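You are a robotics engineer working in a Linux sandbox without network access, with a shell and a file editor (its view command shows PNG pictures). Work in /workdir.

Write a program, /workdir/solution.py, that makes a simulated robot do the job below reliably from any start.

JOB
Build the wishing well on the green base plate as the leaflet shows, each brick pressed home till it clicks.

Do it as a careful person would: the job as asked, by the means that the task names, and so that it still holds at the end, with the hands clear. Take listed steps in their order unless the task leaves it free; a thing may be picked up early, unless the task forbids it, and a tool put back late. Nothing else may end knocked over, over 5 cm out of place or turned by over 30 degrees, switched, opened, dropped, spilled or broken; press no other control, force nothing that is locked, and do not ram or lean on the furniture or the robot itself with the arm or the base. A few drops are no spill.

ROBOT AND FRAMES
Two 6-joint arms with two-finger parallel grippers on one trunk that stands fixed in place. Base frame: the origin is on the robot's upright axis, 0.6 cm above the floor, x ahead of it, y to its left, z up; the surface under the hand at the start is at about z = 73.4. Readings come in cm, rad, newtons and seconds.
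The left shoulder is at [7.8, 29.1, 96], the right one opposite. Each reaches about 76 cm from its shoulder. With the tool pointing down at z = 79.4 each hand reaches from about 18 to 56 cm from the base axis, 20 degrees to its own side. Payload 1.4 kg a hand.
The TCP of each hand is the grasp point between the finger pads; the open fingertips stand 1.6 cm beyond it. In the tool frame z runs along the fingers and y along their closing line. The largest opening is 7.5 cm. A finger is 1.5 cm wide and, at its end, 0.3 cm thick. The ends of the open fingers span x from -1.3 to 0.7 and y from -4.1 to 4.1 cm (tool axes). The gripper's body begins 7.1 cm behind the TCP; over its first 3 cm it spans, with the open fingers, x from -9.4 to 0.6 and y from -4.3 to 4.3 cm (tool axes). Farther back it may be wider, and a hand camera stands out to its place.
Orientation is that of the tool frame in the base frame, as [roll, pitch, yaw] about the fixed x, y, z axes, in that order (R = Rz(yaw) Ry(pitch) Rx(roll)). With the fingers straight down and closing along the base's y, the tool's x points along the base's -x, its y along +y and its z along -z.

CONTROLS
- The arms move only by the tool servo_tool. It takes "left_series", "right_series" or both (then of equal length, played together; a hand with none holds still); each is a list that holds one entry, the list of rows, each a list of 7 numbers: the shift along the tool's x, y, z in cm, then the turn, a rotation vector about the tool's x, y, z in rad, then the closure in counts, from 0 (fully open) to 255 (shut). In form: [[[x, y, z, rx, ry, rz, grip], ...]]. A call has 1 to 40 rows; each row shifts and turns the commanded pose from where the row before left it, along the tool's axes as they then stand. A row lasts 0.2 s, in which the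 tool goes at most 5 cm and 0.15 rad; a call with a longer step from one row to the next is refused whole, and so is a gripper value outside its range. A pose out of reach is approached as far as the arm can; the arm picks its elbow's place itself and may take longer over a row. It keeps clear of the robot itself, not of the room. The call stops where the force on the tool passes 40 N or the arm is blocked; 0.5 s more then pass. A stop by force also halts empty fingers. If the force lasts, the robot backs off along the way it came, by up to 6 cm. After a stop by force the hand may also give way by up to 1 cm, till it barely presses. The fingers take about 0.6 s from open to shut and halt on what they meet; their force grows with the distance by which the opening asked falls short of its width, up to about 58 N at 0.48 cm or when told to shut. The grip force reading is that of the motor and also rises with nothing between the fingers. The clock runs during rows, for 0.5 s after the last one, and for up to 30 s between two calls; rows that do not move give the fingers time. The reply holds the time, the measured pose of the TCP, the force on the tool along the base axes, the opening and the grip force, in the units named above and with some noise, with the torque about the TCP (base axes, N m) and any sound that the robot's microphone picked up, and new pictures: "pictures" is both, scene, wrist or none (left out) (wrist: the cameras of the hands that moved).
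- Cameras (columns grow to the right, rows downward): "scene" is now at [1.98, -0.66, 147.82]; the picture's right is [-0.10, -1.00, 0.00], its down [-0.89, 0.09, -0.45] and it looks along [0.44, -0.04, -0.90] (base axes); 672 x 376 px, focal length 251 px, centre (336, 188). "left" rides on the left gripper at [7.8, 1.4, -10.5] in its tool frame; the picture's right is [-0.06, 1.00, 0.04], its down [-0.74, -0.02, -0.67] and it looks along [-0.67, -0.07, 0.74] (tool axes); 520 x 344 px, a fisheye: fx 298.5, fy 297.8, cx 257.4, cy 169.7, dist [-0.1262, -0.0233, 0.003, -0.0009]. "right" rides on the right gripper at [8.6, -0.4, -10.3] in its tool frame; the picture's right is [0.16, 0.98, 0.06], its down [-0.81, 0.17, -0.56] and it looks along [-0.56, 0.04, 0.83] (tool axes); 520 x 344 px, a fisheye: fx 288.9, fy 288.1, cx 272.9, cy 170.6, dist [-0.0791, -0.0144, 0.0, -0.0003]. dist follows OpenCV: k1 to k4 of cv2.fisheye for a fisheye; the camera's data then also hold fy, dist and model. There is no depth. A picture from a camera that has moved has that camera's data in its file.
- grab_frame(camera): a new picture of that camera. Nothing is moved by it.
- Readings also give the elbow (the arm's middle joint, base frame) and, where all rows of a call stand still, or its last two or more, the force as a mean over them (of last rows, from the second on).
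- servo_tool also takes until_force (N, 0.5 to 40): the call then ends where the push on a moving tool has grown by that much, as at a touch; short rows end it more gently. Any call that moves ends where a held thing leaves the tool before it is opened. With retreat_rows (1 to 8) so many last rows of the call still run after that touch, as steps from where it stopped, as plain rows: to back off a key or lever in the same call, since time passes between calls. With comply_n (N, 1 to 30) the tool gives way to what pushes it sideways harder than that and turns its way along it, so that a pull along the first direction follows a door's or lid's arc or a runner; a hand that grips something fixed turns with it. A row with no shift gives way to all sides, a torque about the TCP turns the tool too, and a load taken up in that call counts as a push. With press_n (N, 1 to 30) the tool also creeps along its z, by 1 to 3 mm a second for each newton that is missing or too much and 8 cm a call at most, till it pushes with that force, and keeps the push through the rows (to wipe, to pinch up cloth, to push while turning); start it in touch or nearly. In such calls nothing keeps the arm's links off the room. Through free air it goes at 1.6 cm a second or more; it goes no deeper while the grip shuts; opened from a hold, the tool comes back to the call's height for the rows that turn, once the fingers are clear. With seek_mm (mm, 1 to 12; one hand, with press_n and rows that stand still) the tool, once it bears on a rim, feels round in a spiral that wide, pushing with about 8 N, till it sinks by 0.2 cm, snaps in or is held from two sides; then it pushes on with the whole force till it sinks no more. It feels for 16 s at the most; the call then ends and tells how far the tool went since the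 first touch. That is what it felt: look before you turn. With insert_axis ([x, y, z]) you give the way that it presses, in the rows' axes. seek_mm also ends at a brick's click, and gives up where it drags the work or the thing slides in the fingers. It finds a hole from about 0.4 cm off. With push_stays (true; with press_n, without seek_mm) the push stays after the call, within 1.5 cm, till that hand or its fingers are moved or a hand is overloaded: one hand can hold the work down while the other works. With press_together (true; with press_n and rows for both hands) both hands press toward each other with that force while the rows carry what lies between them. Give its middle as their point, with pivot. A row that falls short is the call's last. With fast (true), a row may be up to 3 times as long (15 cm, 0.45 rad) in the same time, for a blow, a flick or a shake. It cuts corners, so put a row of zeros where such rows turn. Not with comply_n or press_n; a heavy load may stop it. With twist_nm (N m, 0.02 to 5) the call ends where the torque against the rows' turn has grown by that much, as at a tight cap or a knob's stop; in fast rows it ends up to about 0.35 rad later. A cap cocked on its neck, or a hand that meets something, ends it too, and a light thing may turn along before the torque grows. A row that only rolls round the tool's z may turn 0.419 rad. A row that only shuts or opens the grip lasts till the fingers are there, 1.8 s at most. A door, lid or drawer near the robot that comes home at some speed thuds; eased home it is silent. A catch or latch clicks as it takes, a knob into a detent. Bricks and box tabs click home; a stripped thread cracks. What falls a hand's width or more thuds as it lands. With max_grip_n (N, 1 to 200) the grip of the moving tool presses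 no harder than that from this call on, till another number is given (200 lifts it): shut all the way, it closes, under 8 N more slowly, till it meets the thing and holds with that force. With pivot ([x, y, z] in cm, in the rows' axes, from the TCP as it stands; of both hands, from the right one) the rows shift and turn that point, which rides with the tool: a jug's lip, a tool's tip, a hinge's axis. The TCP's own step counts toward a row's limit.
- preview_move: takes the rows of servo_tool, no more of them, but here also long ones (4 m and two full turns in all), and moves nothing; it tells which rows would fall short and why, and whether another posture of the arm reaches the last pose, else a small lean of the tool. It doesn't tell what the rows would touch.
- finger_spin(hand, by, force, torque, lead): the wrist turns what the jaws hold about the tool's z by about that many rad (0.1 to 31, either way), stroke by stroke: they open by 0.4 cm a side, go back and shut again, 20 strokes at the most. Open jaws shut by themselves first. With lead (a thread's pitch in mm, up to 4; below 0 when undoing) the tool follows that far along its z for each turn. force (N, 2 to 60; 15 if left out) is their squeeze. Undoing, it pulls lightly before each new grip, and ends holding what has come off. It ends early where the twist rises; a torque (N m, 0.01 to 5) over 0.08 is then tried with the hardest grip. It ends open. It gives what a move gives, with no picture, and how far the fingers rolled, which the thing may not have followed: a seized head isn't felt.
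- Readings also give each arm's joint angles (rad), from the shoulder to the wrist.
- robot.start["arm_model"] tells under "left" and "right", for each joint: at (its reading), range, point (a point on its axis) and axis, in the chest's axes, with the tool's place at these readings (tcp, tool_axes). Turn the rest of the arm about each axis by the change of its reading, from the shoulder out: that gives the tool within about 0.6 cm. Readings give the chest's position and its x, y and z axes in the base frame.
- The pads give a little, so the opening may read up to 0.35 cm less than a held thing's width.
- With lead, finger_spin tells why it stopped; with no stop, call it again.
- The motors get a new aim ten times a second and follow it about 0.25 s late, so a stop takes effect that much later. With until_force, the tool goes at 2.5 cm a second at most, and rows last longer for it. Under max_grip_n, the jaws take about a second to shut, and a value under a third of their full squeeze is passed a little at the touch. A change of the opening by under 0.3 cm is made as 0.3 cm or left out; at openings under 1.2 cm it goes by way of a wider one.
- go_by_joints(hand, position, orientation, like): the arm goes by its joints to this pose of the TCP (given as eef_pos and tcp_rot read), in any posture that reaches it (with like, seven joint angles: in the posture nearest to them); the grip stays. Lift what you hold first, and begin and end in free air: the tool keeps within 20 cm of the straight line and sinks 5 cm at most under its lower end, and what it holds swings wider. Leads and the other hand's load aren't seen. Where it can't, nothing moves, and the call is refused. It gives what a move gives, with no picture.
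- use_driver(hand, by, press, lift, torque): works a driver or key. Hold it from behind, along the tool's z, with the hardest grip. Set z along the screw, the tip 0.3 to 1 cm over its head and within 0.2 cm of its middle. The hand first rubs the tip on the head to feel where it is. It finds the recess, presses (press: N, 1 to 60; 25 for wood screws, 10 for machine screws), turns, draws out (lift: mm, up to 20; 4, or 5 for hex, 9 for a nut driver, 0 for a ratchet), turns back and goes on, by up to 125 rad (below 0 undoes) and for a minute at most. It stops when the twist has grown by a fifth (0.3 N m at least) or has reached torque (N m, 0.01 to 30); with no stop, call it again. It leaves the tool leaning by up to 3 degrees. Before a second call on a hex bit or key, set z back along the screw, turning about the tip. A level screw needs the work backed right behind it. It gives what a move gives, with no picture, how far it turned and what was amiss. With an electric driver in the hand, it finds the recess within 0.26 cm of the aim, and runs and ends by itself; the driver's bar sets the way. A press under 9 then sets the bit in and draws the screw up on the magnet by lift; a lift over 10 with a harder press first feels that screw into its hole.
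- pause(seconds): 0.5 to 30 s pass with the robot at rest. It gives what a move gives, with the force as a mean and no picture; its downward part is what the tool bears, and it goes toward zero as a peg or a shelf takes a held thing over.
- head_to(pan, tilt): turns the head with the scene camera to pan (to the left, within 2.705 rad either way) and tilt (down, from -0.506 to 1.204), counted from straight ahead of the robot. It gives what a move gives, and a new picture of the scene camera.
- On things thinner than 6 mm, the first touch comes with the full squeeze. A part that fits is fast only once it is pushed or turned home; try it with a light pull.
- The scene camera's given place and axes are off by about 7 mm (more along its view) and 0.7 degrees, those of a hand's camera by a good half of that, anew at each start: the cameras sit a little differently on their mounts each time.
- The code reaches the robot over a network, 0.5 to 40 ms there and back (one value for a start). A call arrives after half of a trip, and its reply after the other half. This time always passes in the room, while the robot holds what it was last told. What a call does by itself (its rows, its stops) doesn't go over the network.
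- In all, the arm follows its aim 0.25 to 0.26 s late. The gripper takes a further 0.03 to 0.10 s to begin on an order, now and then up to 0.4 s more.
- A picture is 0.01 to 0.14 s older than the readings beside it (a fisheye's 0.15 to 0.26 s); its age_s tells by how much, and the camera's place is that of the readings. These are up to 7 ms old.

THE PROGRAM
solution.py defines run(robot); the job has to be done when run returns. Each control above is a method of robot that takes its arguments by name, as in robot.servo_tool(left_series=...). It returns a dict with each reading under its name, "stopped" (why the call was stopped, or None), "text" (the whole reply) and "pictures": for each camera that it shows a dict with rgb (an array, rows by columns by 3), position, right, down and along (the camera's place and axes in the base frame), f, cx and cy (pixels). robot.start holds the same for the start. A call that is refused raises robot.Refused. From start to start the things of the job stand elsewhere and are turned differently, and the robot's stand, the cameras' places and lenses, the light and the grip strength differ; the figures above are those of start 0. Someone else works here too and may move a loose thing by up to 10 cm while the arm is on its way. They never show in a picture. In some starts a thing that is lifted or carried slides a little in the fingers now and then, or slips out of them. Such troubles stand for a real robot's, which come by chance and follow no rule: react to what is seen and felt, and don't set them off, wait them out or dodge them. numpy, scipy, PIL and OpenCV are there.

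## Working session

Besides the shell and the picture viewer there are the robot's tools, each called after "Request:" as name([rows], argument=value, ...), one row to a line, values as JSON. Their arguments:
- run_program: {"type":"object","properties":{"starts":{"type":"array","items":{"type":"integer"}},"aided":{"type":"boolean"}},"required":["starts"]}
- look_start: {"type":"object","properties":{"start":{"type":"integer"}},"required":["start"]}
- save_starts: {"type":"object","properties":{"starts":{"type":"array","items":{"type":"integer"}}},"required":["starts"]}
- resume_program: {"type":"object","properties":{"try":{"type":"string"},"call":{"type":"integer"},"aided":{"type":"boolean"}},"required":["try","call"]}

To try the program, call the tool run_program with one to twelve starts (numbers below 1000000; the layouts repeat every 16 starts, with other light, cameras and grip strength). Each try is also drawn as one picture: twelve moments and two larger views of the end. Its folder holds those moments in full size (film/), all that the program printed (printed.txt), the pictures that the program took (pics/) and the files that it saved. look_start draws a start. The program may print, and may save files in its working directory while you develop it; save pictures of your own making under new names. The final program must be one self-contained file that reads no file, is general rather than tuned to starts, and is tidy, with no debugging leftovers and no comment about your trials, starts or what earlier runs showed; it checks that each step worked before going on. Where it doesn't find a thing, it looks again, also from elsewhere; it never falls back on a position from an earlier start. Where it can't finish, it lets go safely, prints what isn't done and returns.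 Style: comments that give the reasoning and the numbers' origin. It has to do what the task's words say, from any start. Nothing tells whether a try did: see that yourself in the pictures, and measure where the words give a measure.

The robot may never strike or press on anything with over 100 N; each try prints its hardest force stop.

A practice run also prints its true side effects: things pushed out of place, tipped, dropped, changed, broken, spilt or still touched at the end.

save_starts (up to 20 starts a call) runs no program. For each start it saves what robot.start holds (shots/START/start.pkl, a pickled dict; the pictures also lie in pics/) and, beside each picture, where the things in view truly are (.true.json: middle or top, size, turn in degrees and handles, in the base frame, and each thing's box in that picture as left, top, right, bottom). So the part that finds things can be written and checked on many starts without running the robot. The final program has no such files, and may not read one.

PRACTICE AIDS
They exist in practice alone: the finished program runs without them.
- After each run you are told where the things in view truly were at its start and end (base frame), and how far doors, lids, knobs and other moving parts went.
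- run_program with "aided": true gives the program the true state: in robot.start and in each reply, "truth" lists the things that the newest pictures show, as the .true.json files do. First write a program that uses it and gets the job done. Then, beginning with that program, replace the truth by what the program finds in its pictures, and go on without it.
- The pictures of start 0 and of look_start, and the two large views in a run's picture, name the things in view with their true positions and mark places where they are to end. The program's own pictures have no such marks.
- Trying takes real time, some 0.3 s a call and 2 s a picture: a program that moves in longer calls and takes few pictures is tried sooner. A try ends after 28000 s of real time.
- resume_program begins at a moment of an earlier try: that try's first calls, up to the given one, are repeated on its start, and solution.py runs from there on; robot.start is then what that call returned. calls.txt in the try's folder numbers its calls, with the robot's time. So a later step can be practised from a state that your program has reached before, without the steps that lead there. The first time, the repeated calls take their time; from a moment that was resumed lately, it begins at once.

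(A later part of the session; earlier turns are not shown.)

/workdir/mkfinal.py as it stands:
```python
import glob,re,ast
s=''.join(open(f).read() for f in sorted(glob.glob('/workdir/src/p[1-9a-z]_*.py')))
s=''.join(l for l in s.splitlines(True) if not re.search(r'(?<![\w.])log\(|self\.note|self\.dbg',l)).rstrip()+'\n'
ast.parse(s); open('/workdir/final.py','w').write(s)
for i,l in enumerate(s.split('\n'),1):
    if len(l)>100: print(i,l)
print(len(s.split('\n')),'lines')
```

```bash
cd /workdir; python mkfinal.py; wc -l final.py; sed -n 1,420p final.py
```

```text
2332 lines
2331 final.py
"""Builds the wishing well on the green base plate, in the leaflet's order.

The studs allow a miss of half a millimetre, and the arms' readings are off by ten times that.
So the arms first calibrate themselves on the base plate, and each brick is then placed by
pictures that show it and the well together, and at last by feel. For each brick:

1. find it in the hands' pictures, and plan a grasp that suits both it and its seat (it is set
   down on the way, or raked nearer, where no single grasp does);
2. take it, and measure how it sits in the fingers;
3. lower it on to the studs, and slide it till they catch it;
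4. press till it clicks, let go, and check in a picture that it is home.

A step that fails raises Trouble; the hands are then emptied and the brick is looked for anew.
"""

import re
from collections import namedtuple
from contextlib import suppress
from functools import cache, cached_property
from itertools import product

import cv2
import numpy as np
from scipy import ndimage
from scipy.optimize import least_squares
from scipy.spatial.transform import Rotation

# --------------------------------------------------------------------------------------
# Poses (4 x 4 matrices; cm and rad)
# --------------------------------------------------------------------------------------

DEG = np.pi / 180
UP = np.array([0.0, 0.0, 1.0])
DOWN = np.diag([-1.0, 1.0, -1.0])  # the tool's axes with the fingers straight down


def rot(vector):
    return cv2.Rodrigues(np.asarray(vector, float))[0]


def rotvec(R):
    return Rotation.from_matrix(R).as_rotvec()


def rot_x(angle):
    return rot([angle, 0, 0])


def rot_y(angle):
    return rot([0, angle, 0])


def rot_z(angle):
    return rot([0, 0, angle])


def pose(R=np.eye(3), p=(0, 0, 0)):
    T = np.eye(4)
    T[:3, :3], T[:3, 3] = R, p
    return T


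def shift(x, y, z):
    return pose(p=(x, y, z))


def raised(T, height):
    return shift(0, 0, height) @ T


def inv(T):
    return pose(T[:3, :3].T, -T[:3, :3].T @ T[:3, 3])


def apply(T, points):
    return np.asarray(points, float) @ T[:3, :3].T + T[:3, 3]


def nudge(step):
    """The pose made of a shift (first three numbers) and a rotation vector."""
    return pose(rot(step[3:]), step[:3])


def offset(A, B):
    """The step from A to B in A's axes, so that A @ nudge(step) is B."""
    D = inv(A) @ B
    return np.r_[D[:3, 3], rotvec(D[:3, :3])]


def yaw_of(T):
    return np.arctan2(T[1, 0] - T[0, 1], T[0, 0] + T[1, 1])


def levelled(T):
    return pose(rot_z(yaw_of(T)), T[:3, 3])


def tilt_of(T):
    return np.arccos(np.clip(T[2, 2], -1, 1))


def wrap(angle, period=2 * np.pi):
    return (angle + period / 2) % period - period / 2


def norm(vector):
    return float(np.linalg.norm(vector))


def ranked(entries):
    """Tuples in the order of their first members."""
    return sorted(entries, key=lambda entry: entry[0])


def cheapest(entries):
    return min(entries, key=lambda entry: entry[0])


def best(entries):
    return max(entries, key=lambda entry: entry[0])


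# --------------------------------------------------------------------------------------
# The bricks and the model of the leaflet
# --------------------------------------------------------------------------------------

# The set is of the common double size: studs 1.6 cm apart, a brick three plates high.
PITCH, PLATE_H, BRICK_H = 1.6, 0.64, 1.92
STUD_R, BORE_R, STUD_H = 0.46, 0.28, 0.42
SEAM = 0.008  # each side stands back this far from the grid
WALL = 0.34  # a side's thickness: what is left between a stud and the grid
SLOPE_LIP = 0.62  # the upright edge at a slope's low end


class Solid:
    """A convex body, given by planes n.x <= d, or an upright cylinder, with studs on top.

    A brick's frame lies in the middle of its underside, with z up and x along its length;
    a slope falls toward +x."""

    def __init__(self, planes, corners, radius=None, studs=None, height=0.0):
        self.planes = np.array(planes, np.float32)
        self.corners = np.array(corners, float)
        self.radius, self.studs, self.height = radius, studs, height

    def cast(self, eye, rays):
        """For rays (3 x n) from the eye: distance, face number and two shading values."""
        eye = eye.astype(np.float32)
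        along = self.planes[:, :3] @ rays + np.float32(1e-9)
        reach = (self.planes[:, 3] - self.planes[:, :3] @ eye)[:, None] / along
        enter = np.where(along < 0, reach, -np.inf)
        face, near = enter.argmax(0), enter.max(0)
        far = np.where(along > 0, reach, np.inf).min(0)
        shade = np.full((2, len(near)), np.nan, np.float32)  # NaN marks a flat face
        if self.radius:
            first, last = cross_circle(eye[:2, None], rays[:2], self.radius)
            side = first > near
            near, far = np.maximum(near, first), np.minimum(far, last)
            face[side] = 2
            shade[:, side] = (eye[:2, None] + near[side] * rays[:2, side]) / self.radius
        near[(near > far) | (near <= 0)] = np.inf
        if self.studs:
            self.cast_studs(eye, rays, near, face, shade)
        return near, face, shade

    def cast_studs(self, eye, rays, near, face, shade):
        """Adds the hollow studs: faces 8 (wall), 9 (rim), 10 (bore) and 11 (bore's floor)."""
        (x0, nx), (y0, ny) = self.studs
        fall = rays[2] - np.float32(1e-7)
        top, foot = (self.height + STUD_H - eye[2]) / fall, (self.height - eye[2]) / fall
        if nx * ny <= 4 and eye[2] < 0.4 * norm(eye):  # seen from the side: try each stud
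            centres = [np.float32([[x0 + i * PITCH], [y0 + j * PITCH]])
                       for i in range(nx) for j in range(ny)]
        else:  # seen from above, a ray can only meet the stud that it passes nearest to
            first = np.float32([[x0], [y0]])
            cell = np.rint((eye[:2, None] + (top + foot) / 2 * rays[:2] - first) / PITCH)
            centres = [first + PITCH * np.clip(cell, 0, np.float32([[nx - 1], [ny - 1]]))]
        for centre in centres:
            start = np.broadcast_to(eye[:2, None] - centre, rays[:2].shape)
            enter, leave = cross_circle(start, rays[:2], STUD_R)
            at = np.maximum(enter, np.minimum(top, foot))
            hit = np.flatnonzero((at < np.minimum(leave, np.maximum(top, foot))) & (at < near))
            spot = start[:, hit] + at[hit] * rays[:2, hit]
            radius = np.hypot(*spot) + 1e-6
            wall = enter[hit] > top[hit]
            bore = ~wall & (radius < BORE_R)
            back = cross_circle(start[:, hit], rays[:2, hit], BORE_R)[1]
            floor = bore & (back > foot[hit])
            # The rim is rounded off to both sides, so its shading turns with the radius.
            lean = np.where(wall, 1, (2 * radius - STUD_R - BORE_R) / (STUD_R - BORE_R))
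            inside = (start[:, hit] + np.minimum(back, foot[hit]) * rays[:2, hit]) / BORE_R
            near[hit] = at[hit]
            face[hit] = 9 - wall + bore + floor.astype(int)
            shade[:, hit] = np.where(bore, inside, spot / radius * lean)


def cross_circle(start, rays, radius):
    """Where rays in the plane enter and leave a circle about the origin."""
    a = rays[0] ** 2 + rays[1] ** 2 + np.float32(1e-9)
    middle = -(start[0] * rays[0] + start[1] * rays[1]) / a
    room = radius ** 2 - (start[0] * rays[1] - start[1] * rays[0]) ** 2 / a
    half = np.where(room > 0, np.sqrt(np.abs(room) / a), np.float32(-1e6))
    return middle - half, middle + half


def box_planes(x0, x1, y0, y1, z0, z1):
    return [(0, 0, 1, z1), (0, 0, -1, -z0), (1, 0, 0, x1), (-1, 0, 0, -x0),
            (0, 1, 0, y1), (0, -1, 0, -y0)]


def box_corners(x0, x1, y0, y1, z0, z1):
    return [(x, y, z) for x in (x0, x1) for y in (y0, y1) for z in (z0, z1)]


class Kind(Solid):
    """A kind of brick. It looks the same again after a turn by its period."""

    def __init__(self, name, colour, nx, ny, height, form="box"):
        self.name, self.colour, self.form, self.long = name, colour, form, nx > ny
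        self.half = hx, hy = nx * PITCH / 2 - SEAM, ny * PITCH / 2 - SEAM
        self.period = 2 * np.pi if form == "slope" else np.pi / 2 if nx == ny else np.pi
        self.top = height + (0 if form == "tile" else STUD_H)
        planes = box_planes(-hx, hx, -hy, hy, 0, height)
        studs = [((1 - nx) * PITCH / 2, nx), ((1 - ny) * PITCH / 2, ny)]
        if form == "slope":
            planes.append(((height - SLOPE_LIP) / hx, 0, 1, height))
            studs[0] = (-PITCH / 2, 1)
        rim = product((-hx, STUD_R - PITCH / 2, hx), (-hy, hy))
        if form == "round":
            rim = [hx * rot_z(turn * np.pi / 8)[0, :2] for turn in range(16)]
        self.hull = np.array([(x, y, z) for x, y in rim  # the points on which it can rest
                              for z in (0, SLOPE_LIP if form == "slope" and x > 0 else self.top)])
        super().__init__(planes[:2] if form == "round" else planes,
                         box_corners(-hx, hx, -hy, hy, 0, self.top),
                         hx if form == "round" else None,
                         None if form == "tile" else studs, height)

    def cast(self, eye, rays):
        """Adds the underside's hollow (face 7), in which a square brick has a row of tubes."""
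        near, face, shade = super().cast(eye, rays)
        if eye[2] < 0:
            under, (hx, hy) = np.flatnonzero((face == 1) & (near < np.inf)), self.half
            x, y = np.abs(eye[:2, None] + near[under] * rays[:2, under])
            hollow = np.hypot(x, y) < hx - WALL
            if not self.radius:
                tube = np.abs(np.hypot(wrap(x, PITCH), y) - 0.55) < 0.12
                hollow = (x < hx - WALL) & (y < hy - WALL) & ~(tube & (x < hx - PITCH / 2))
            face[under[hollow]] = 7
        return near, face, shade


BASE = Kind("green base plate", "green", 8, 8, PLATE_H)
TILE = Kind("blue tile", "blue", 2, 2, PLATE_H, "tile")
LONG = Kind("grey 2x6 brick", "grey", 6, 2, BRICK_H)
GREY = Kind("grey 2x2 brick", "grey", 2, 2, BRICK_H)
WHITE = Kind("white round brick", "white", 2, 2, BRICK_H, "round")
PINK = Kind("pink round brick", "pink", 2, 2, BRICK_H, "round")
BEAM = Kind("brown 2x6 plate", "brown", 6, 2, PLATE_H)
PURPLE = Kind("purple 2x2 brick", "purple", 2, 2, BRICK_H)
SLOPE = Kind("purple slope", "purple", 2, 2, BRICK_H, "slope")
YELLOW = Kind("yellow round brick", "yellow", 2, 2, BRICK_H, "round")


def grid(x, y, plates, turn=0.0):
    """A brick's pose on the base plate: studs from its middle and height in plates."""
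    return pose(rot_z(turn), (x * PITCH, y * PITCH, plates * PLATE_H))


# Steps 2 to 10 of the leaflet, in its order (step 1 is the base plate itself).
LEAFLET = [
    (2, TILE, grid(0, 0, 1)),
    (3, LONG, grid(0, 2, 1)), (3, LONG, grid(0, -2, 1)),
    (4, GREY, grid(2, 0, 1)), (4, GREY, grid(-2, 0, 1)),
    (5, WHITE, grid(2, 0, 4)), (5, WHITE, grid(-2, 0, 4)),
    (6, PINK, grid(2, 0, 7)), (6, PINK, grid(-2, 0, 7)),
    (7, BEAM, grid(0, 0, 10)),
    (8, PURPLE, grid(0, 0, 11)), (8, SLOPE, grid(2, 0, 11)), (8, SLOPE, grid(-2, 0, 11, np.pi)),
    (9, SLOPE, grid(1, 0, 14)), (9, SLOPE, grid(-1, 0, 14, np.pi)),
    (10, YELLOW, grid(0, 0, 17)),
]

# A finger in the tool's frame, measured in pictures: its end, its straight edge toward the
# camera, the slanting edge at its back, and its thickness, which grows in two stretches
# (thickness carried on to the end, growth for each cm).
TIP_Z, FINGER_FRONT, FINGER_BACK, FINGER_SLANT = 1.6, 0.6, -0.7, 0.717
FINGER_TAPERS = ((0.258, 0.182), (-0.376, 0.416))


def finger_solid(side, thickness, growth):
    planes = [(0, 0, 1, TIP_Z), (0, 0, -1, 8), (1, 0, 0, FINGER_FRONT), (0, -side, 0, 0),
              (-1, 0, FINGER_SLANT, FINGER_SLANT * TIP_Z - FINGER_BACK),
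              (0, side, growth, thickness + growth * TIP_Z)]
    root = side * (thickness + growth * (8 + TIP_Z))
    return Solid(planes, box_corners(FINGER_BACK, FINGER_FRONT, 0, side * 0.3, TIP_Z, TIP_Z)
                 + box_corners(-8, FINGER_FRONT, 0, root, -8, -8))


FINGERS = [(side, finger_solid(side, *taper)) for side in (1, -1) for taper in FINGER_TAPERS]
# A box round the fingers' roots and their rails, which hide the rest of the picture.
PALM = Solid(box_planes(-9.4, 0.7, -7, 7, -8, -5.5), box_corners(-9.4, 0.7, -7, 7, -8, -5.5))


def finger_parts(opening):
    """The fingers as (solid, pose in the tool's frame, number shared by one finger)."""
    apart = opening + 0.11  # a brick's width less the opening that is read when holding it
    return [(solid, shift(0, side * apart / 2, 0), ("finger", side)) for side, solid in FINGERS]


# --------------------------------------------------------------------------------------
# Seeing: known shapes are drawn into the picture and moved till they explain it
# --------------------------------------------------------------------------------------

FACES = 12  # face numbers of one solid
PATCH, RIM = 18, 3  # the side of a patch and the margin for its blur, in pixels
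BLUR = 1.1  # the lens's blur with our own smoothing, in pixels
GRAIN = 1.5  # what is left of the picture's noise, in grey levels
OPPONENT = np.float32([[0.58, 0.58, 0.58], [0.71, -0.71, 0], [0.41, 0.41, -0.82]])
_gap = np.arange(PATCH)[:, None] + RIM - np.arange(PATCH + 2 * RIM)
SMOOTH = np.float32(np.exp(-_gap ** 2 / (2 * BLUR ** 2)))
SMOOTH /= SMOOTH.sum(1, keepdims=True)
SMOOTH_BETWEEN = (SMOOTH[:, 1:] + SMOOTH[:, :-1]) / 2  # for values between two pixels


class Lens:
    """Turns points in a camera's frame into pixels, and pixels into rays."""

    def __init__(self, picture):
        self.focal = np.array([picture["f"], picture.get("fy", picture["f"])])
        self.centre = np.array([picture["cx"], picture["cy"]])
        self.size = picture["rgb"].shape[1::-1]
        self.angles = np.linspace(0, 1.2, 600)
        if picture.get("model") == "fisheye":
            bend = sum(k * self.angles ** (2 * i + 2) for i, k in enumerate(picture["dist"]))
            radii = self.angles * (1 + bend)
        else:
            radii = np.tan(self.angles)
        self.radii = np.maximum.accumulate(radii) + 1e-6 * self.angles
        self.tables = {}

    def project(self, points):
        points = np.asarray(points, float)
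        aside = np.hypot(points[..., 0], points[..., 1]) + 1e-9
        radius = np.interp(np.arctan2(aside, points[..., 2]), self.angles, self.radii)
        return self.centre + self.focal * points[..., :2] * (radius / aside)[..., None]

    def rays(self, pixels):
        flat = (np.asarray(pixels, float) - self.centre) / self.focal
        radius = np.linalg.norm(flat, axis=-1, keepdims=True) + 1e-9
        angle = np.interp(radius, self.radii, self.angles)
        return np.concatenate([flat / radius * np.sin(angle), np.cos(angle)], -1)

    def table(self, step):
        """For a picture shrunk by step: each pixel's ray, and pixels per sideways radian."""
        if step not in self.tables:
            rows, cols = np.mgrid[:self.size[1] // step, :self.size[0] // step]
            pixels = np.stack([cols, rows], -1) * step + (step - 1) / 2
            # Rays are staggered within their pixels, so that blurred edges fall between them.
            stagger = np.stack([(rows * 2 + cols // 5) % 5, (cols * 2 + rows // 5) % 5], -1)
            rays = self.rays(pixels + (stagger - 2) / 5 * step)
            spread = np.stack([self.rays(pixels + d) - self.rays(pixels - d)
                               for d in np.eye(2) * step / 2] + [self.rays(pixels)], -1)
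            gain = np.linalg.inv(spread + 1e-7 * np.eye(3))[..., :2, :]
            self.tables[step] = np.float32(rays), np.float32(np.clip(gain, -3e3, 3e3))
        return self.tables[step]


class Drawing:
    """Solids (solid, pose in the camera's frame, name) cast into a window of the picture."""

    def __init__(self, lens, step, window, parts):
        x0, y0, x1, y1 = window
        self.rays = lens.table(step)[0][y0:y1, x0:x1]
        size = self.rays.shape[:2]
        self.depth = np.full(size, np.inf, np.float32)
        self.label = np.zeros(size, np.int32)
        self.part = np.full(size, -1, np.int32)
        self.shade = np.full(size + (2,), np.nan, np.float32)
        names = [name for _, _, name in parts]
        for index, (solid, T, name) in enumerate(parts):
            inside = np.zeros(size, np.uint8)
            hull = cv2.convexHull(np.int32(outline(lens, solid, T) / step - (x0, y0)))
            cv2.fillConvexPoly(inside, hull, 1)
            cv2.polylines(inside, [hull], True, 1, 4)
            rows, cols = np.nonzero(inside)
            if len(rows) == 0:
                continue
            rays = np.float32(T[:3, :3].T) @ self.rays[rows, cols].T
            depth, face, shade = solid.cast(inv(T)[:3, 3], rays)
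            front = depth < self.depth[rows, cols]
            where = rows[front], cols[front]
            self.depth[where], self.part[where] = depth[front], index
            self.label[where] = 1 + FACES * names.index(name) + face[front]
            self.shade[where] = shade.T[front]


def outline(lens, solid, T):
    """Pixels round a solid: its corners and, as a fisheye bends edges, points between."""
    corners = apply(T, solid.corners)
    return lens.project(((corners[:, None] + corners) / 2).reshape(-1, 3))


def moved(T, parts):
    return [(solid, T @ local, name) for solid, local, name in parts]


def alone(kind):
    return [(kind, np.eye(4), "loose")]


def edge_field(image):
    """Edges as vectors at twice their angle, which is blind to the sign of the contrast."""
    gx = cv2.Sobel(image, cv2.CV_32F, 1, 0, scale=1 / 8).reshape(*image.shape[:2], -1)
    gy = cv2.Sobel(image, cv2.CV_32F, 0, 1, scale=1 / 8).reshape(gx.shape)
    return np.stack([(gx * gx - gy * gy).sum(-1), 2 * (gx * gy).sum(-1)], -1)


def edge_distance(mask):
    """Each pixel's distance from the edge of a mask, below zero inside."""
    mask = np.uint8(mask)
    distance = (cv2.distanceTransform(1 - mask, cv2.DIST_L2, 5)
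```

```bash
cd /workdir; sed -n 420,860p final.py
```

```text
    distance = (cv2.distanceTransform(1 - mask, cv2.DIST_L2, 5)
                - cv2.distanceTransform(mask, cv2.DIST_L2, 5))
    return cv2.GaussianBlur(np.clip(distance, -200, 200), (0, 0), 1)


def camera_pose(picture):
    axes = np.array([picture[k] for k in ("right", "down", "along")], float).T
    return pose(Rotation.from_matrix(axes).as_matrix(), picture["position"])


class View:
    """One picture, with the means to find and to fit shapes in it.

    hand holds the parts of the gripper that stand in the picture, in the camera's frame.
    A search heeds only the edges that lie where focus is 1."""

    def __init__(self, picture, lens, camera, hand=(), focus=1):
        self.lens, self.rgb = lens, np.asarray(picture["rgb"])
        self.camera, self.hand, self.focus = camera, list(hand), focus
        self.images, self.fields = {}, {}

    def narrowed(self, parts=(), focus=1):
        """This view, with these parts (in the camera's frame) left out as the hand is."""
        return View({"rgb": self.rgb}, self.lens, self.camera, self.hand + list(parts), focus)

    def cover(self, parts):
        """1 for the pixels that these parts (in the camera's frame) take up."""
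        drawn = Drawing(self.lens, 2, (0, 0, *np.array(self.lens.size) // 2), parts)
        return cv2.resize(np.uint8(drawn.part >= 0), self.lens.size)

    @cached_property
    def free(self):
        """1 for the pixels that show the room, 0 for the hand and a fisheye's black corners."""
        black = cv2.morphologyEx(np.uint8(self.rgb.max(2) < 8), cv2.MORPH_OPEN, np.ones((7, 7)))
        return np.float32(cv2.dilate(black | self.cover(self.hand), np.ones((5, 5))) == 0)

    @cached_property
    def balanced(self):
        """The picture without its colour cast. The fingers are nearly grey: next to a white
        brick they have 7 % more red."""
        fingers = cv2.erode(self.cover(self.hand[:len(FINGERS)]), np.ones((13, 13)))
        cast = self.rgb[fingers > 0].mean(0) / (1.07, 1, 1)
        return self.rgb * np.float32(cast.mean() / cast)

    def shows(self, kind, T):
        """The share of a brick at T (camera's frame) that is in the picture and not hidden."""
        pixels = outline(self.lens, kind, T)
        return ndimage.map_coordinates(self.free, pixels.T[::-1], order=0).mean()

    def sample(self, image, points):
        """The values of an image of this view at points in the camera's frame."""
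        pixels = self.lens.project(points)
        return ndimage.map_coordinates(image, pixels.T[::-1], order=1, mode="nearest")

    def image(self, step):
        if step not in self.images:
            image = np.float32(self.rgb) @ OPPONENT.T
            if step > 1:
                image = cv2.resize(image, None, fx=1 / step, fy=1 / step,
                                   interpolation=cv2.INTER_AREA)
            self.images[step] = cv2.GaussianBlur(image, (0, 0), 0.5 if step == 1 else 0.95)
        return self.images[step]

    def window(self, parts, step, margin):
        pixels = np.concatenate([outline(self.lens, solid, T) for solid, T, _ in parts]) / step
        size = np.array(self.lens.size) // step
        return (np.clip(pixels.min(0) - margin, 0, size).astype(int),
                np.clip(pixels.max(0) + margin, 0, size).astype(int))

    def compare(self, parts, T, others, step):
        """How well the parts at pose T explain the picture, and the way to a better pose.

        Gloss and shadows leave no colour to rely on, so in each small patch every face gets
        the colour (with a gradient) that fits best. What is left over tells how the edges
        should move. Returns the gain over a blank patch, summed, and the normal equations
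        for a step of T in its own axes."""
        low, high = self.window(moved(T, parts), step, 3)
        cells = (np.array(self.lens.size) // step - 2 * RIM) // PATCH
        low = np.clip((low - RIM) // PATCH, 0, cells) * PATCH
        high = np.clip(-(-(high - RIM) // PATCH), 0, cells) * PATCH + 2 * RIM
        if (high - low <= 2 * RIM).any():
            return 0.0, np.zeros((6, 6)), np.zeros(6)
        drawn = Drawing(self.lens, step, (*low, *high), moved(T, parts) + others)
        region = np.s_[low[1]:high[1], low[0]:high[0]]
        ours = (drawn.part >= 0) & (drawn.part < len(parts))
        side = PATCH + 2 * RIM

        def tiles(array):
            windows = np.lib.stride_tricks.sliding_window_view(array, (side, side), (0, 1))
            return windows[::PATCH, ::PATCH]

        core = np.s_[..., RIM:-RIM, RIM:-RIM]
        used = tiles(ours)[core].sum((2, 3)) > 8
        count = int(used.sum())
        if count == 0:
            return 0.0, np.zeros((6, 6)), np.zeros(6)

        # Each face in a patch gives three terms: a colour and its change in two directions.
        label = tiles(drawn.label)[used]
        patch = np.arange(count)[:, None, None]
        total = int(label.max()) + 1
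        area = np.bincount((patch * total + label).ravel(), minlength=count * total)
        area = area.reshape(count, total)
        rank = np.minimum(np.argsort(np.argsort(-area, 1), 1), 9)[patch, label]
        ramp = np.float32(np.mgrid[:side, :side] / side - 0.5)
        shade = tiles(drawn.shade)[used]
        shade = np.where(np.isnan(shade), ramp, shade)
        faces = int(rank.max()) + 1
        sharp = np.zeros((count, 3, faces, side, side), np.float32)
        rows, cols = np.ogrid[:side, :side]
        for term, value in enumerate((1, shade[:, 0], shade[:, 1])):
            sharp[patch, term, rank, rows, cols] = value

        def blurred(array, down=SMOOTH, across=SMOOTH):
            half = (array.reshape(-1, array.shape[-1]) @ across.T)
            return (down @ half.reshape(-1, array.shape[-2], PATCH)).reshape(count, -1, PATCH ** 2)

        terms = blurred(sharp)
        seen = tiles(self.image(step)[region])[used][core].reshape(count, 3, -1)
        seen = seen - seen.mean(2, keepdims=True)
        ridge = np.diag(np.repeat(np.float32([0.02, 0.3, 0.3]), faces))
        colours = np.linalg.solve(terms @ terms.swapaxes(1, 2) + ridge,
                                  terms @ seen.swapaxes(1, 2)).swapaxes(1, 2)
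        rest = seen - colours @ terms
        spread = (rest ** 2).mean(2) + GRAIN ** 2
        blank = ramp[core].reshape(2, -1) - ramp[core].mean()
        blank_rest = seen - seen @ blank.T @ blank / (blank[0] ** 2).sum()
        gain = np.log(((blank_rest ** 2).mean(2) + GRAIN ** 2) / spread).sum()
        gain -= 0.1 * ((area > 3).sum() - count)  # what any further face gains by chance

        # An edge moves with the nearer of its two sides.
        depth = np.where(ours, drawn.depth, np.float32(1))
        point = (drawn.rays * depth[..., None] - np.float32(T[:3, 3])) @ np.float32(T[:3, :3])
        slide = self.lens.table(step)[1][region] * (ours / depth)[..., None, None]
        slide = (slide.reshape(-1, 3) @ np.float32(T[:3, :3])).reshape(slide.shape)
        flow = np.concatenate([slide, np.cross(point[:, :, None], slide)], -1)
        flow_x, flow_y = flow[:, :, 0].copy(), flow[:, :, 1].copy()
        np.copyto(flow_x[:, :-1], flow[:, 1:, 0],
                  where=(drawn.depth[:, 1:] < drawn.depth[:, :-1])[..., None])
        np.copyto(flow_y[:-1], flow[1:, :, 1],
                  where=(drawn.depth[1:] < drawn.depth[:-1])[..., None])
        painted = (colours @ sharp.reshape(count, 3 * faces, -1)).reshape(count, 3, 1, side, side)
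        change = -blurred(np.diff(painted, axis=4) * tiles(flow_x)[used][:, None, :, :, :-1],
                          across=SMOOTH_BETWEEN)
        change -= blurred(np.diff(painted, axis=3) * tiles(flow_y)[used][:, None, :, :-1],
                          down=SMOOTH_BETWEEN)

        # Pixels and patches that stay unexplained (glints, foreign edges) count for less.
        weight = 1 / (1 + (rest ** 2 / spread[..., None]).sum(1, keepdims=True) / 12)
        both = np.concatenate([change, rest], 1)
        weighted = terms * weight
        both -= np.linalg.solve(weighted @ terms.swapaxes(1, 2) + ridge,
                                weighted @ both.swapaxes(1, 2)).swapaxes(1, 2) @ terms
        change, rest = both[:, :18].reshape(count, 3, 6, -1), both[:, 18:, :, None]
        # Some 25 neighbouring pixels share one error, for the blur.
        weighted = change * (weight[:, None] / (25 * spread[..., None, None]))
        return (float(gain), np.float64((weighted @ change.swapaxes(2, 3)).sum((0, 1))),
                np.float64((weighted @ rest).sum((0, 1))[:, 0]))

    def fit(self, parts, T, prior, others=(), steps=(2, 1), rounds=7):
        """Refines T. prior(T) gives what else is known, as errors in standard deviations.

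        Returns the pose and its gain."""
        gain = 0.0
        size = max(np.abs(apply(local, solid.corners)).max() for solid, local, _ in parts)
        for step in steps:
            for _ in range(rounds):
                gain, H, g = self.compare(parts, T, list(others), step)
                error = prior(T)
                J = np.array([(prior(T @ nudge(d * 1e-4)) - error) / 1e-4 for d in np.eye(6)])
                move = np.linalg.solve(H + J @ J.T + 1e-3 * np.eye(6), g - J @ error)
                T = T @ nudge(move)
                if norm(move[:3]) + size * norm(move[3:]) < 0.012 * step ** 2:
                    break
        return T, gain

    def fit_outline(self, parts, T, mask, prior, others):
        """Pulls the parts' free outline onto the edge of a mask, also from far off."""
        distance = edge_distance(mask)
        for reach in (12, 4, 1.5):  # pixels; points farther from the edge hardly count
            points = self.outline_points(parts, T, others)
            if len(points) < 12:
                break

            def errors(move):
                gap = self.sample(distance, apply(T @ nudge(move), points)) / reach
                soft = np.sign(gap) * np.sqrt(np.log1p(gap ** 2) * 60 / len(points))
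                return np.r_[soft, prior(T @ nudge(move))]

            # The solver scales its trial steps by the start value, so that must not be zero.
            T = T @ nudge(least_squares(lambda x: errors(x - 1), np.ones(6), diff_step=1e-3,
                                        x_scale=[1, 1, 1, 0.1, 0.1, 0.1], method="lm",
                                        max_nfev=100, xtol=1e-3).x - 1)
        return T

    def outline_share(self, parts, T, mask, others):
        """The share of the parts' free outline that lies on the edge of a mask."""
        gaps = self.sample(edge_distance(mask), apply(T, self.outline_points(parts, T, others)))
        return (np.sum(np.abs(gaps) < 3) + 5) / (len(gaps) + 10)  # a few points tell little

    def outline_points(self, parts, T, others):
        """Points of the parts that border on the background, in the parts' own frame."""
        low, high = self.window(moved(T, parts), 2, 3)
        if (high - low < 4).any():
            return np.zeros((0, 3))
        drawn = Drawing(self.lens, 2, (*low, *high), moved(T, parts) + list(others))
        edge = ((drawn.part >= 0) & ndimage.binary_dilation(drawn.part < 0)
                & ~ndimage.binary_dilation(drawn.part >= len(parts), iterations=3))
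        return apply(inv(T), drawn.rays[edge] * drawn.depth[edge, None])

    def edges(self, step):
        """The picture's edges; all from about 5 grey levels a pixel on count alike."""
        if step not in self.fields:
            field = edge_field(self.image(step) if step > 1 else
                               cv2.GaussianBlur(self.image(1), (0, 0), 0.8))
            free = cv2.resize(self.free * self.focus, field.shape[1::-1],
                              interpolation=cv2.INTER_AREA)
            self.fields[step] = field * (free / (np.linalg.norm(field, axis=-1) + 20))[..., None]
        return self.fields[step]

    def search(self, parts, T, reach, others=()):
        """Slides the edges of the parts at T over the picture, by up to reach (cm).

        Returns the best match (1 with all edges in place) and the pose that has it."""
        distance, parts = norm(T[:3, 3]), moved(T, parts)
        step = 1 if distance > 24 and reach < 3 and len(parts) == 1 else 2
        low, high = self.window(parts, step, 3)
        if (high - low < 8).any():
            return 0.0, T
        drawn = Drawing(self.lens, step, (*low, *high), parts + list(others))
        hidden, face = drawn.part >= len(parts), (drawn.label - 1) % FACES
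        if np.count_nonzero(drawn.label[~hidden]) < 30:
            return 0.0, T
        # A stud's rim looks like the top, and its bore is all dark.
        label = drawn.label - 9 * (face == 9) - (face == 11)
        masks = np.float32(label[..., None] == np.unique(label))
        lines = edge_field(cv2.GaussianBlur(masks, (0, 0), 0.9))
        lines[cv2.dilate(np.uint8(hidden), np.ones((7, 7))) > 0] = 0
        length = np.linalg.norm(lines, axis=-1, keepdims=True) + 1e-9
        template = lines - length * lines.sum((0, 1)) / length.sum()  # blind to parallel lines
        template /= (template * lines / length).sum() + 1e-6
        r = int(reach / distance * self.lens.focal[0] / step) + 1
        field = cv2.copyMakeBorder(self.edges(step), r, r, r, r, cv2.BORDER_CONSTANT)
        match = cv2.matchTemplate(field[low[1]:high[1] + 2 * r, low[0]:high[0] + 2 * r],
                                  template, cv2.TM_CCORR)
        row, col = np.unravel_index(match.argmax(), match.shape)
        middle = (low + high) / 2 * step
        before, after = self.lens.rays([middle, middle + np.array([col - r, row - r]) * step])
        return float(match[row, col]), pose(rot(np.cross(before, after))) @ T


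def near_to(T, spread, R=np.eye(3)):
    """A prior: the pose is T, give or take spread (six numbers, in the axes in which T has R)."""
    return lambda other: (offset(T, other).reshape(2, 3) @ R.T).ravel() / spread


# --------------------------------------------------------------------------------------
# The arms' geometry (from arm_model)
# --------------------------------------------------------------------------------------

# A posture is six angles: the base's turn, the upper arm's lean, the elbow's bend, and the
# wrist's pitch, sideways lean and roll.
UPPER_ARM, FOREARM, SHOULDER_OUT, WRIST_LINK = 26.4, 25.224, 2.0, 7.4
WRIST_TO_TCP = np.array([4.4, 0.0, 16.63])
# The elbow is kept from stretching out, where it might fold to its other side.
LOWEST = np.array([-2.5, -1.5, 0.24, -1.28, -1.5, -2.05])
HIGHEST = np.array([2.5, 2.0, 2.8, 1.77, 1.5, 2.05])


def arm_base(side):
    return np.array([6.0, 30.0 * side, 96.0])


def arm_points(side, q):
    """Shoulder, elbow, forearm's end and wrist in the base frame."""
    leans = np.cumsum(q[1:4])
    lengths = np.array([UPPER_ARM, FOREARM, WRIST_LINK])
    out = SHOULDER_OUT + np.r_[0, np.cumsum(lengths * np.sin(leans))]
    up = np.r_[0, np.cumsum(lengths * np.cos(leans))]
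    return arm_base(side) + np.c_[out * np.cos(q[0]), out * np.sin(q[0]), up]


def tool_pose(side, q):
    R = rot_z(q[0]) @ rot_y(q[1] + q[2] + q[3] - np.pi) @ rot_x(q[4]) @ rot_z(q[5]) @ DOWN
    return pose(R, arm_points(side, q)[3] + R @ WRIST_TO_TCP)


def posture(side, T):
    """The inverse of tool_pose. Out of reach, the elbow's bend is 0."""
    wrist = T[:3, 3] - T[:3, :3] @ WRIST_TO_TCP - arm_base(side)
    turn = np.arctan2(wrist[1], wrist[0])
    M = rot_z(-turn) @ T[:3, :3] @ DOWN
    pitch = np.arctan2(M[0, 2], M[2, 2])
    out = np.hypot(wrist[0], wrist[1]) - SHOULDER_OUT + WRIST_LINK * np.sin(pitch)
    up = wrist[2] + WRIST_LINK * np.cos(pitch)
    stretch = (out ** 2 + up ** 2 - UPPER_ARM ** 2 - FOREARM ** 2) / (2 * UPPER_ARM * FOREARM)
    bend = np.arccos(min(1, max(-1, stretch)))
    lean = np.arctan2(out, up) - np.arctan2(FOREARM * np.sin(bend),
                                            UPPER_ARM + FOREARM * np.cos(bend))
    return np.array([turn, lean, bend, pitch + np.pi - lean - bend,
                     -np.arcsin(M[1, 2]), np.arctan2(M[1, 0], M[1, 1])])


def leeway(q):
    """How far the posture is from the nearest end of a joint's range."""
    return min((q - LOWEST).min(), (HIGHEST - q).min())


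def jacobian(side, q):
    """The TCP's shift and turn (base axes) for each joint's turn."""
    T = tool_pose(side, q)
    steps = np.array([offset(T, tool_pose(side, q + d * 1e-4)) / 1e-4 for d in np.eye(6)]).T
    return np.r_[T[:3, :3] @ steps[:3], T[:3, :3] @ steps[3:]]


# --------------------------------------------------------------------------------------
# The lie of the table: the base plate and the tray
# --------------------------------------------------------------------------------------

CELL = 0.25  # of the table's map, in cm; about one pixel of the scene camera
AHEAD, ACROSS = np.mgrid[-34:30:CELL, -60:60:CELL]  # the map's cells
TRAY_SIZE = (26, 75)  # roughly, as measured in pictures
TRAY_FLOOR, TRAY_RIM = 0.5, 0.8  # the floor over the table, and the rim over the floor


def green_mask(view):
    red, green, blue = cv2.split(np.float32(cv2.GaussianBlur(view.rgb, (0, 0), 0.8)))
    mask = np.uint8((green - red > 10 + 0.1 * green) & (green > blue))
    return ndimage.binary_fill_holes(cv2.morphologyEx(mask, cv2.MORPH_CLOSE, np.ones((5, 5))))


def table_map(view, frame, image):
    """An image of the view as from straight above, on the cells round the frame."""
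    cells = np.stack([AHEAD, ACROSS, np.full_like(AHEAD, 0.5)], -1)
    pixels = view.lens.project(apply(inv(view.camera) @ frame, cells))
    return cv2.remap(image, np.float32(pixels), None, cv2.INTER_LINEAR)


def green_square(view, frame):
    """How well (0 to 1) the base plate's border, which is never built on, stands out, and the
    pose, level with the frame, at which it does so best."""
    # What is hidden or outside the picture counts as nothing: it may or may not be green.
    green = table_map(view, frame, np.float32((green_mask(view) - 0.3) * view.free))
    cells = np.mgrid[-48:49, -48:49] * CELL
    found = []
    for angle in np.arange(-45, 45, 5) * DEG:
        away = np.abs(np.tensordot(rot_z(-angle)[:2, :2], cells, 1)).max(0) - BASE.half[0]
        inside, round_it = np.abs(away + PITCH / 2) < PITCH / 2, np.abs(away - 1) < 1
        match = cv2.filter2D(green, -1, inside / inside.sum() - round_it / round_it.sum())
        peak = np.unravel_index(match.argmax(), match.shape)
        found.append((match[peak], frame @ pose(rot_z(angle), (AHEAD[peak], ACROSS[peak], 0))))
    return best(found)


def creases(image, axis):
    """Sharp lines across an axis of the map; soft shadows give none."""
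    order = (2, 0, 0) if axis == 0 else (0, 2, 0)
    return np.linalg.norm(ndimage.gaussian_filter(np.float32(image), (1.3, 1.3, 0), order), axis=2)


def line_pair(profile, places, apart):
    """The two peaks of a profile, one to each side of the base plate, about that far apart."""
    rise = (profile - ndimage.percentile_filter(profile, 30, 41)).clip(0)
    rise = np.sqrt(ndimage.gaussian_filter1d(rise, 1.5))
    fits = np.abs((places - places[:, None]) / apart - 1) < 0.08
    pairs = np.outer(rise * (places < -5), rise * (places > 5)) * fits
    return places[list(np.unravel_index(pairs.argmax(), pairs.shape))]


class Tray:
    """The shallow tray round the base plate. The leaflet's stand rises just behind it."""

    def __init__(self, view, plate):
        middle, ahead = np.abs(ACROSS[0]) < 28, AHEAD[:, 0]

        def profile(angle):
            image = table_map(view, pose(rot_z(angle), plate[:3, 3]), view.rgb)
            return np.percentile(creases(image[:, middle], 0), 35, axis=1)

        angle, behind = 0.0, np.abs(ahead - 14) < 8
        for step, count in ((1.5, 14), (0.3, 3)):  # the far rim is sharpest at the right angle
            angle = max(angle + np.arange(-count, count + 1) * step * DEG,
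                        key=lambda angle: (profile(angle)[behind] ** 2).sum())
        frame, lines = pose(rot_z(angle), plate[:3, 3]), profile(angle)
        near, far = line_pair(lines, ahead, TRAY_SIZE[0])
        inside = table_map(view, frame, view.rgb)[(ahead > near + 1) & (ahead < far - 1)]
        right, left = line_pair(np.percentile(creases(inside, 1), 25, axis=0), ACROSS[0],
                                TRAY_SIZE[1])
        self.frame = frame @ shift((near + far) / 2, (right + left) / 2, 0)
        self.half = np.array([far - near, left - right]) / 2
        # The strip of table in front of the tray ends at the next sharp line.
        before = (ahead < near - 3) & (ahead > near - 13)
        self.strip = near - ahead[before & (lines > 0.5 * lines[before].max())].max()

    def inset(self, point):
        """How far a point lies within the rim."""
        return (self.half - np.abs(apply(inv(self.frame), point)[:2])).min()

    def from_edge(self, points):
        """How far points lie behind the table's near edge."""
        return apply(inv(self.frame), points)[..., 0].min() + self.half[0] + self.strip

    def ground(self, point):
        """The height of what lies under a point: the tray's floor or the table."""
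        return self.frame[2, 3] - TRAY_FLOOR * (self.inset(point) < 0)


# --------------------------------------------------------------------------------------
# Moving an arm
# --------------------------------------------------------------------------------------

# Each joint acts as a spring toward its aim (N cm per rad, from the force readings under
# load), and its friction stops it about this short of the aim (rad).
STIFFNESS = np.array([8000, 8000, 8000, 1000, 1000, 1000])
FRICTION = np.array([0.0027, 0.0062, 0.0032, 0.0023, 0.003, 0.003])
WIDEST = 7.5  # the fingers' opening


class Trouble(Exception):
    """A step has not worked out. It may be tried again after a new look."""


def tool_tip(T):
    return apply(T, [0, 0, TIP_Z])


def bearing(arm, point):
    x, y, _ = point - arm_base(arm.side)
    return np.arctan2(y, x)


class Arm:
    """One arm. Its poses are true ones, as far as the joints' bias is known."""

    def __init__(self, robot, name, side):
        self.robot, self.name, self.side = robot, name, side
        self.bias = np.zeros(6)  # the true angles less the read ones
        self.sag = np.zeros(6)  # how far the joints rest from their aim, friction apart
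        self.gap = WIDEST  # the opening that the next move asks for
        self.load = None  # the brick in the fingers, with its pose in the tool's frame
        self.sounds = []
```

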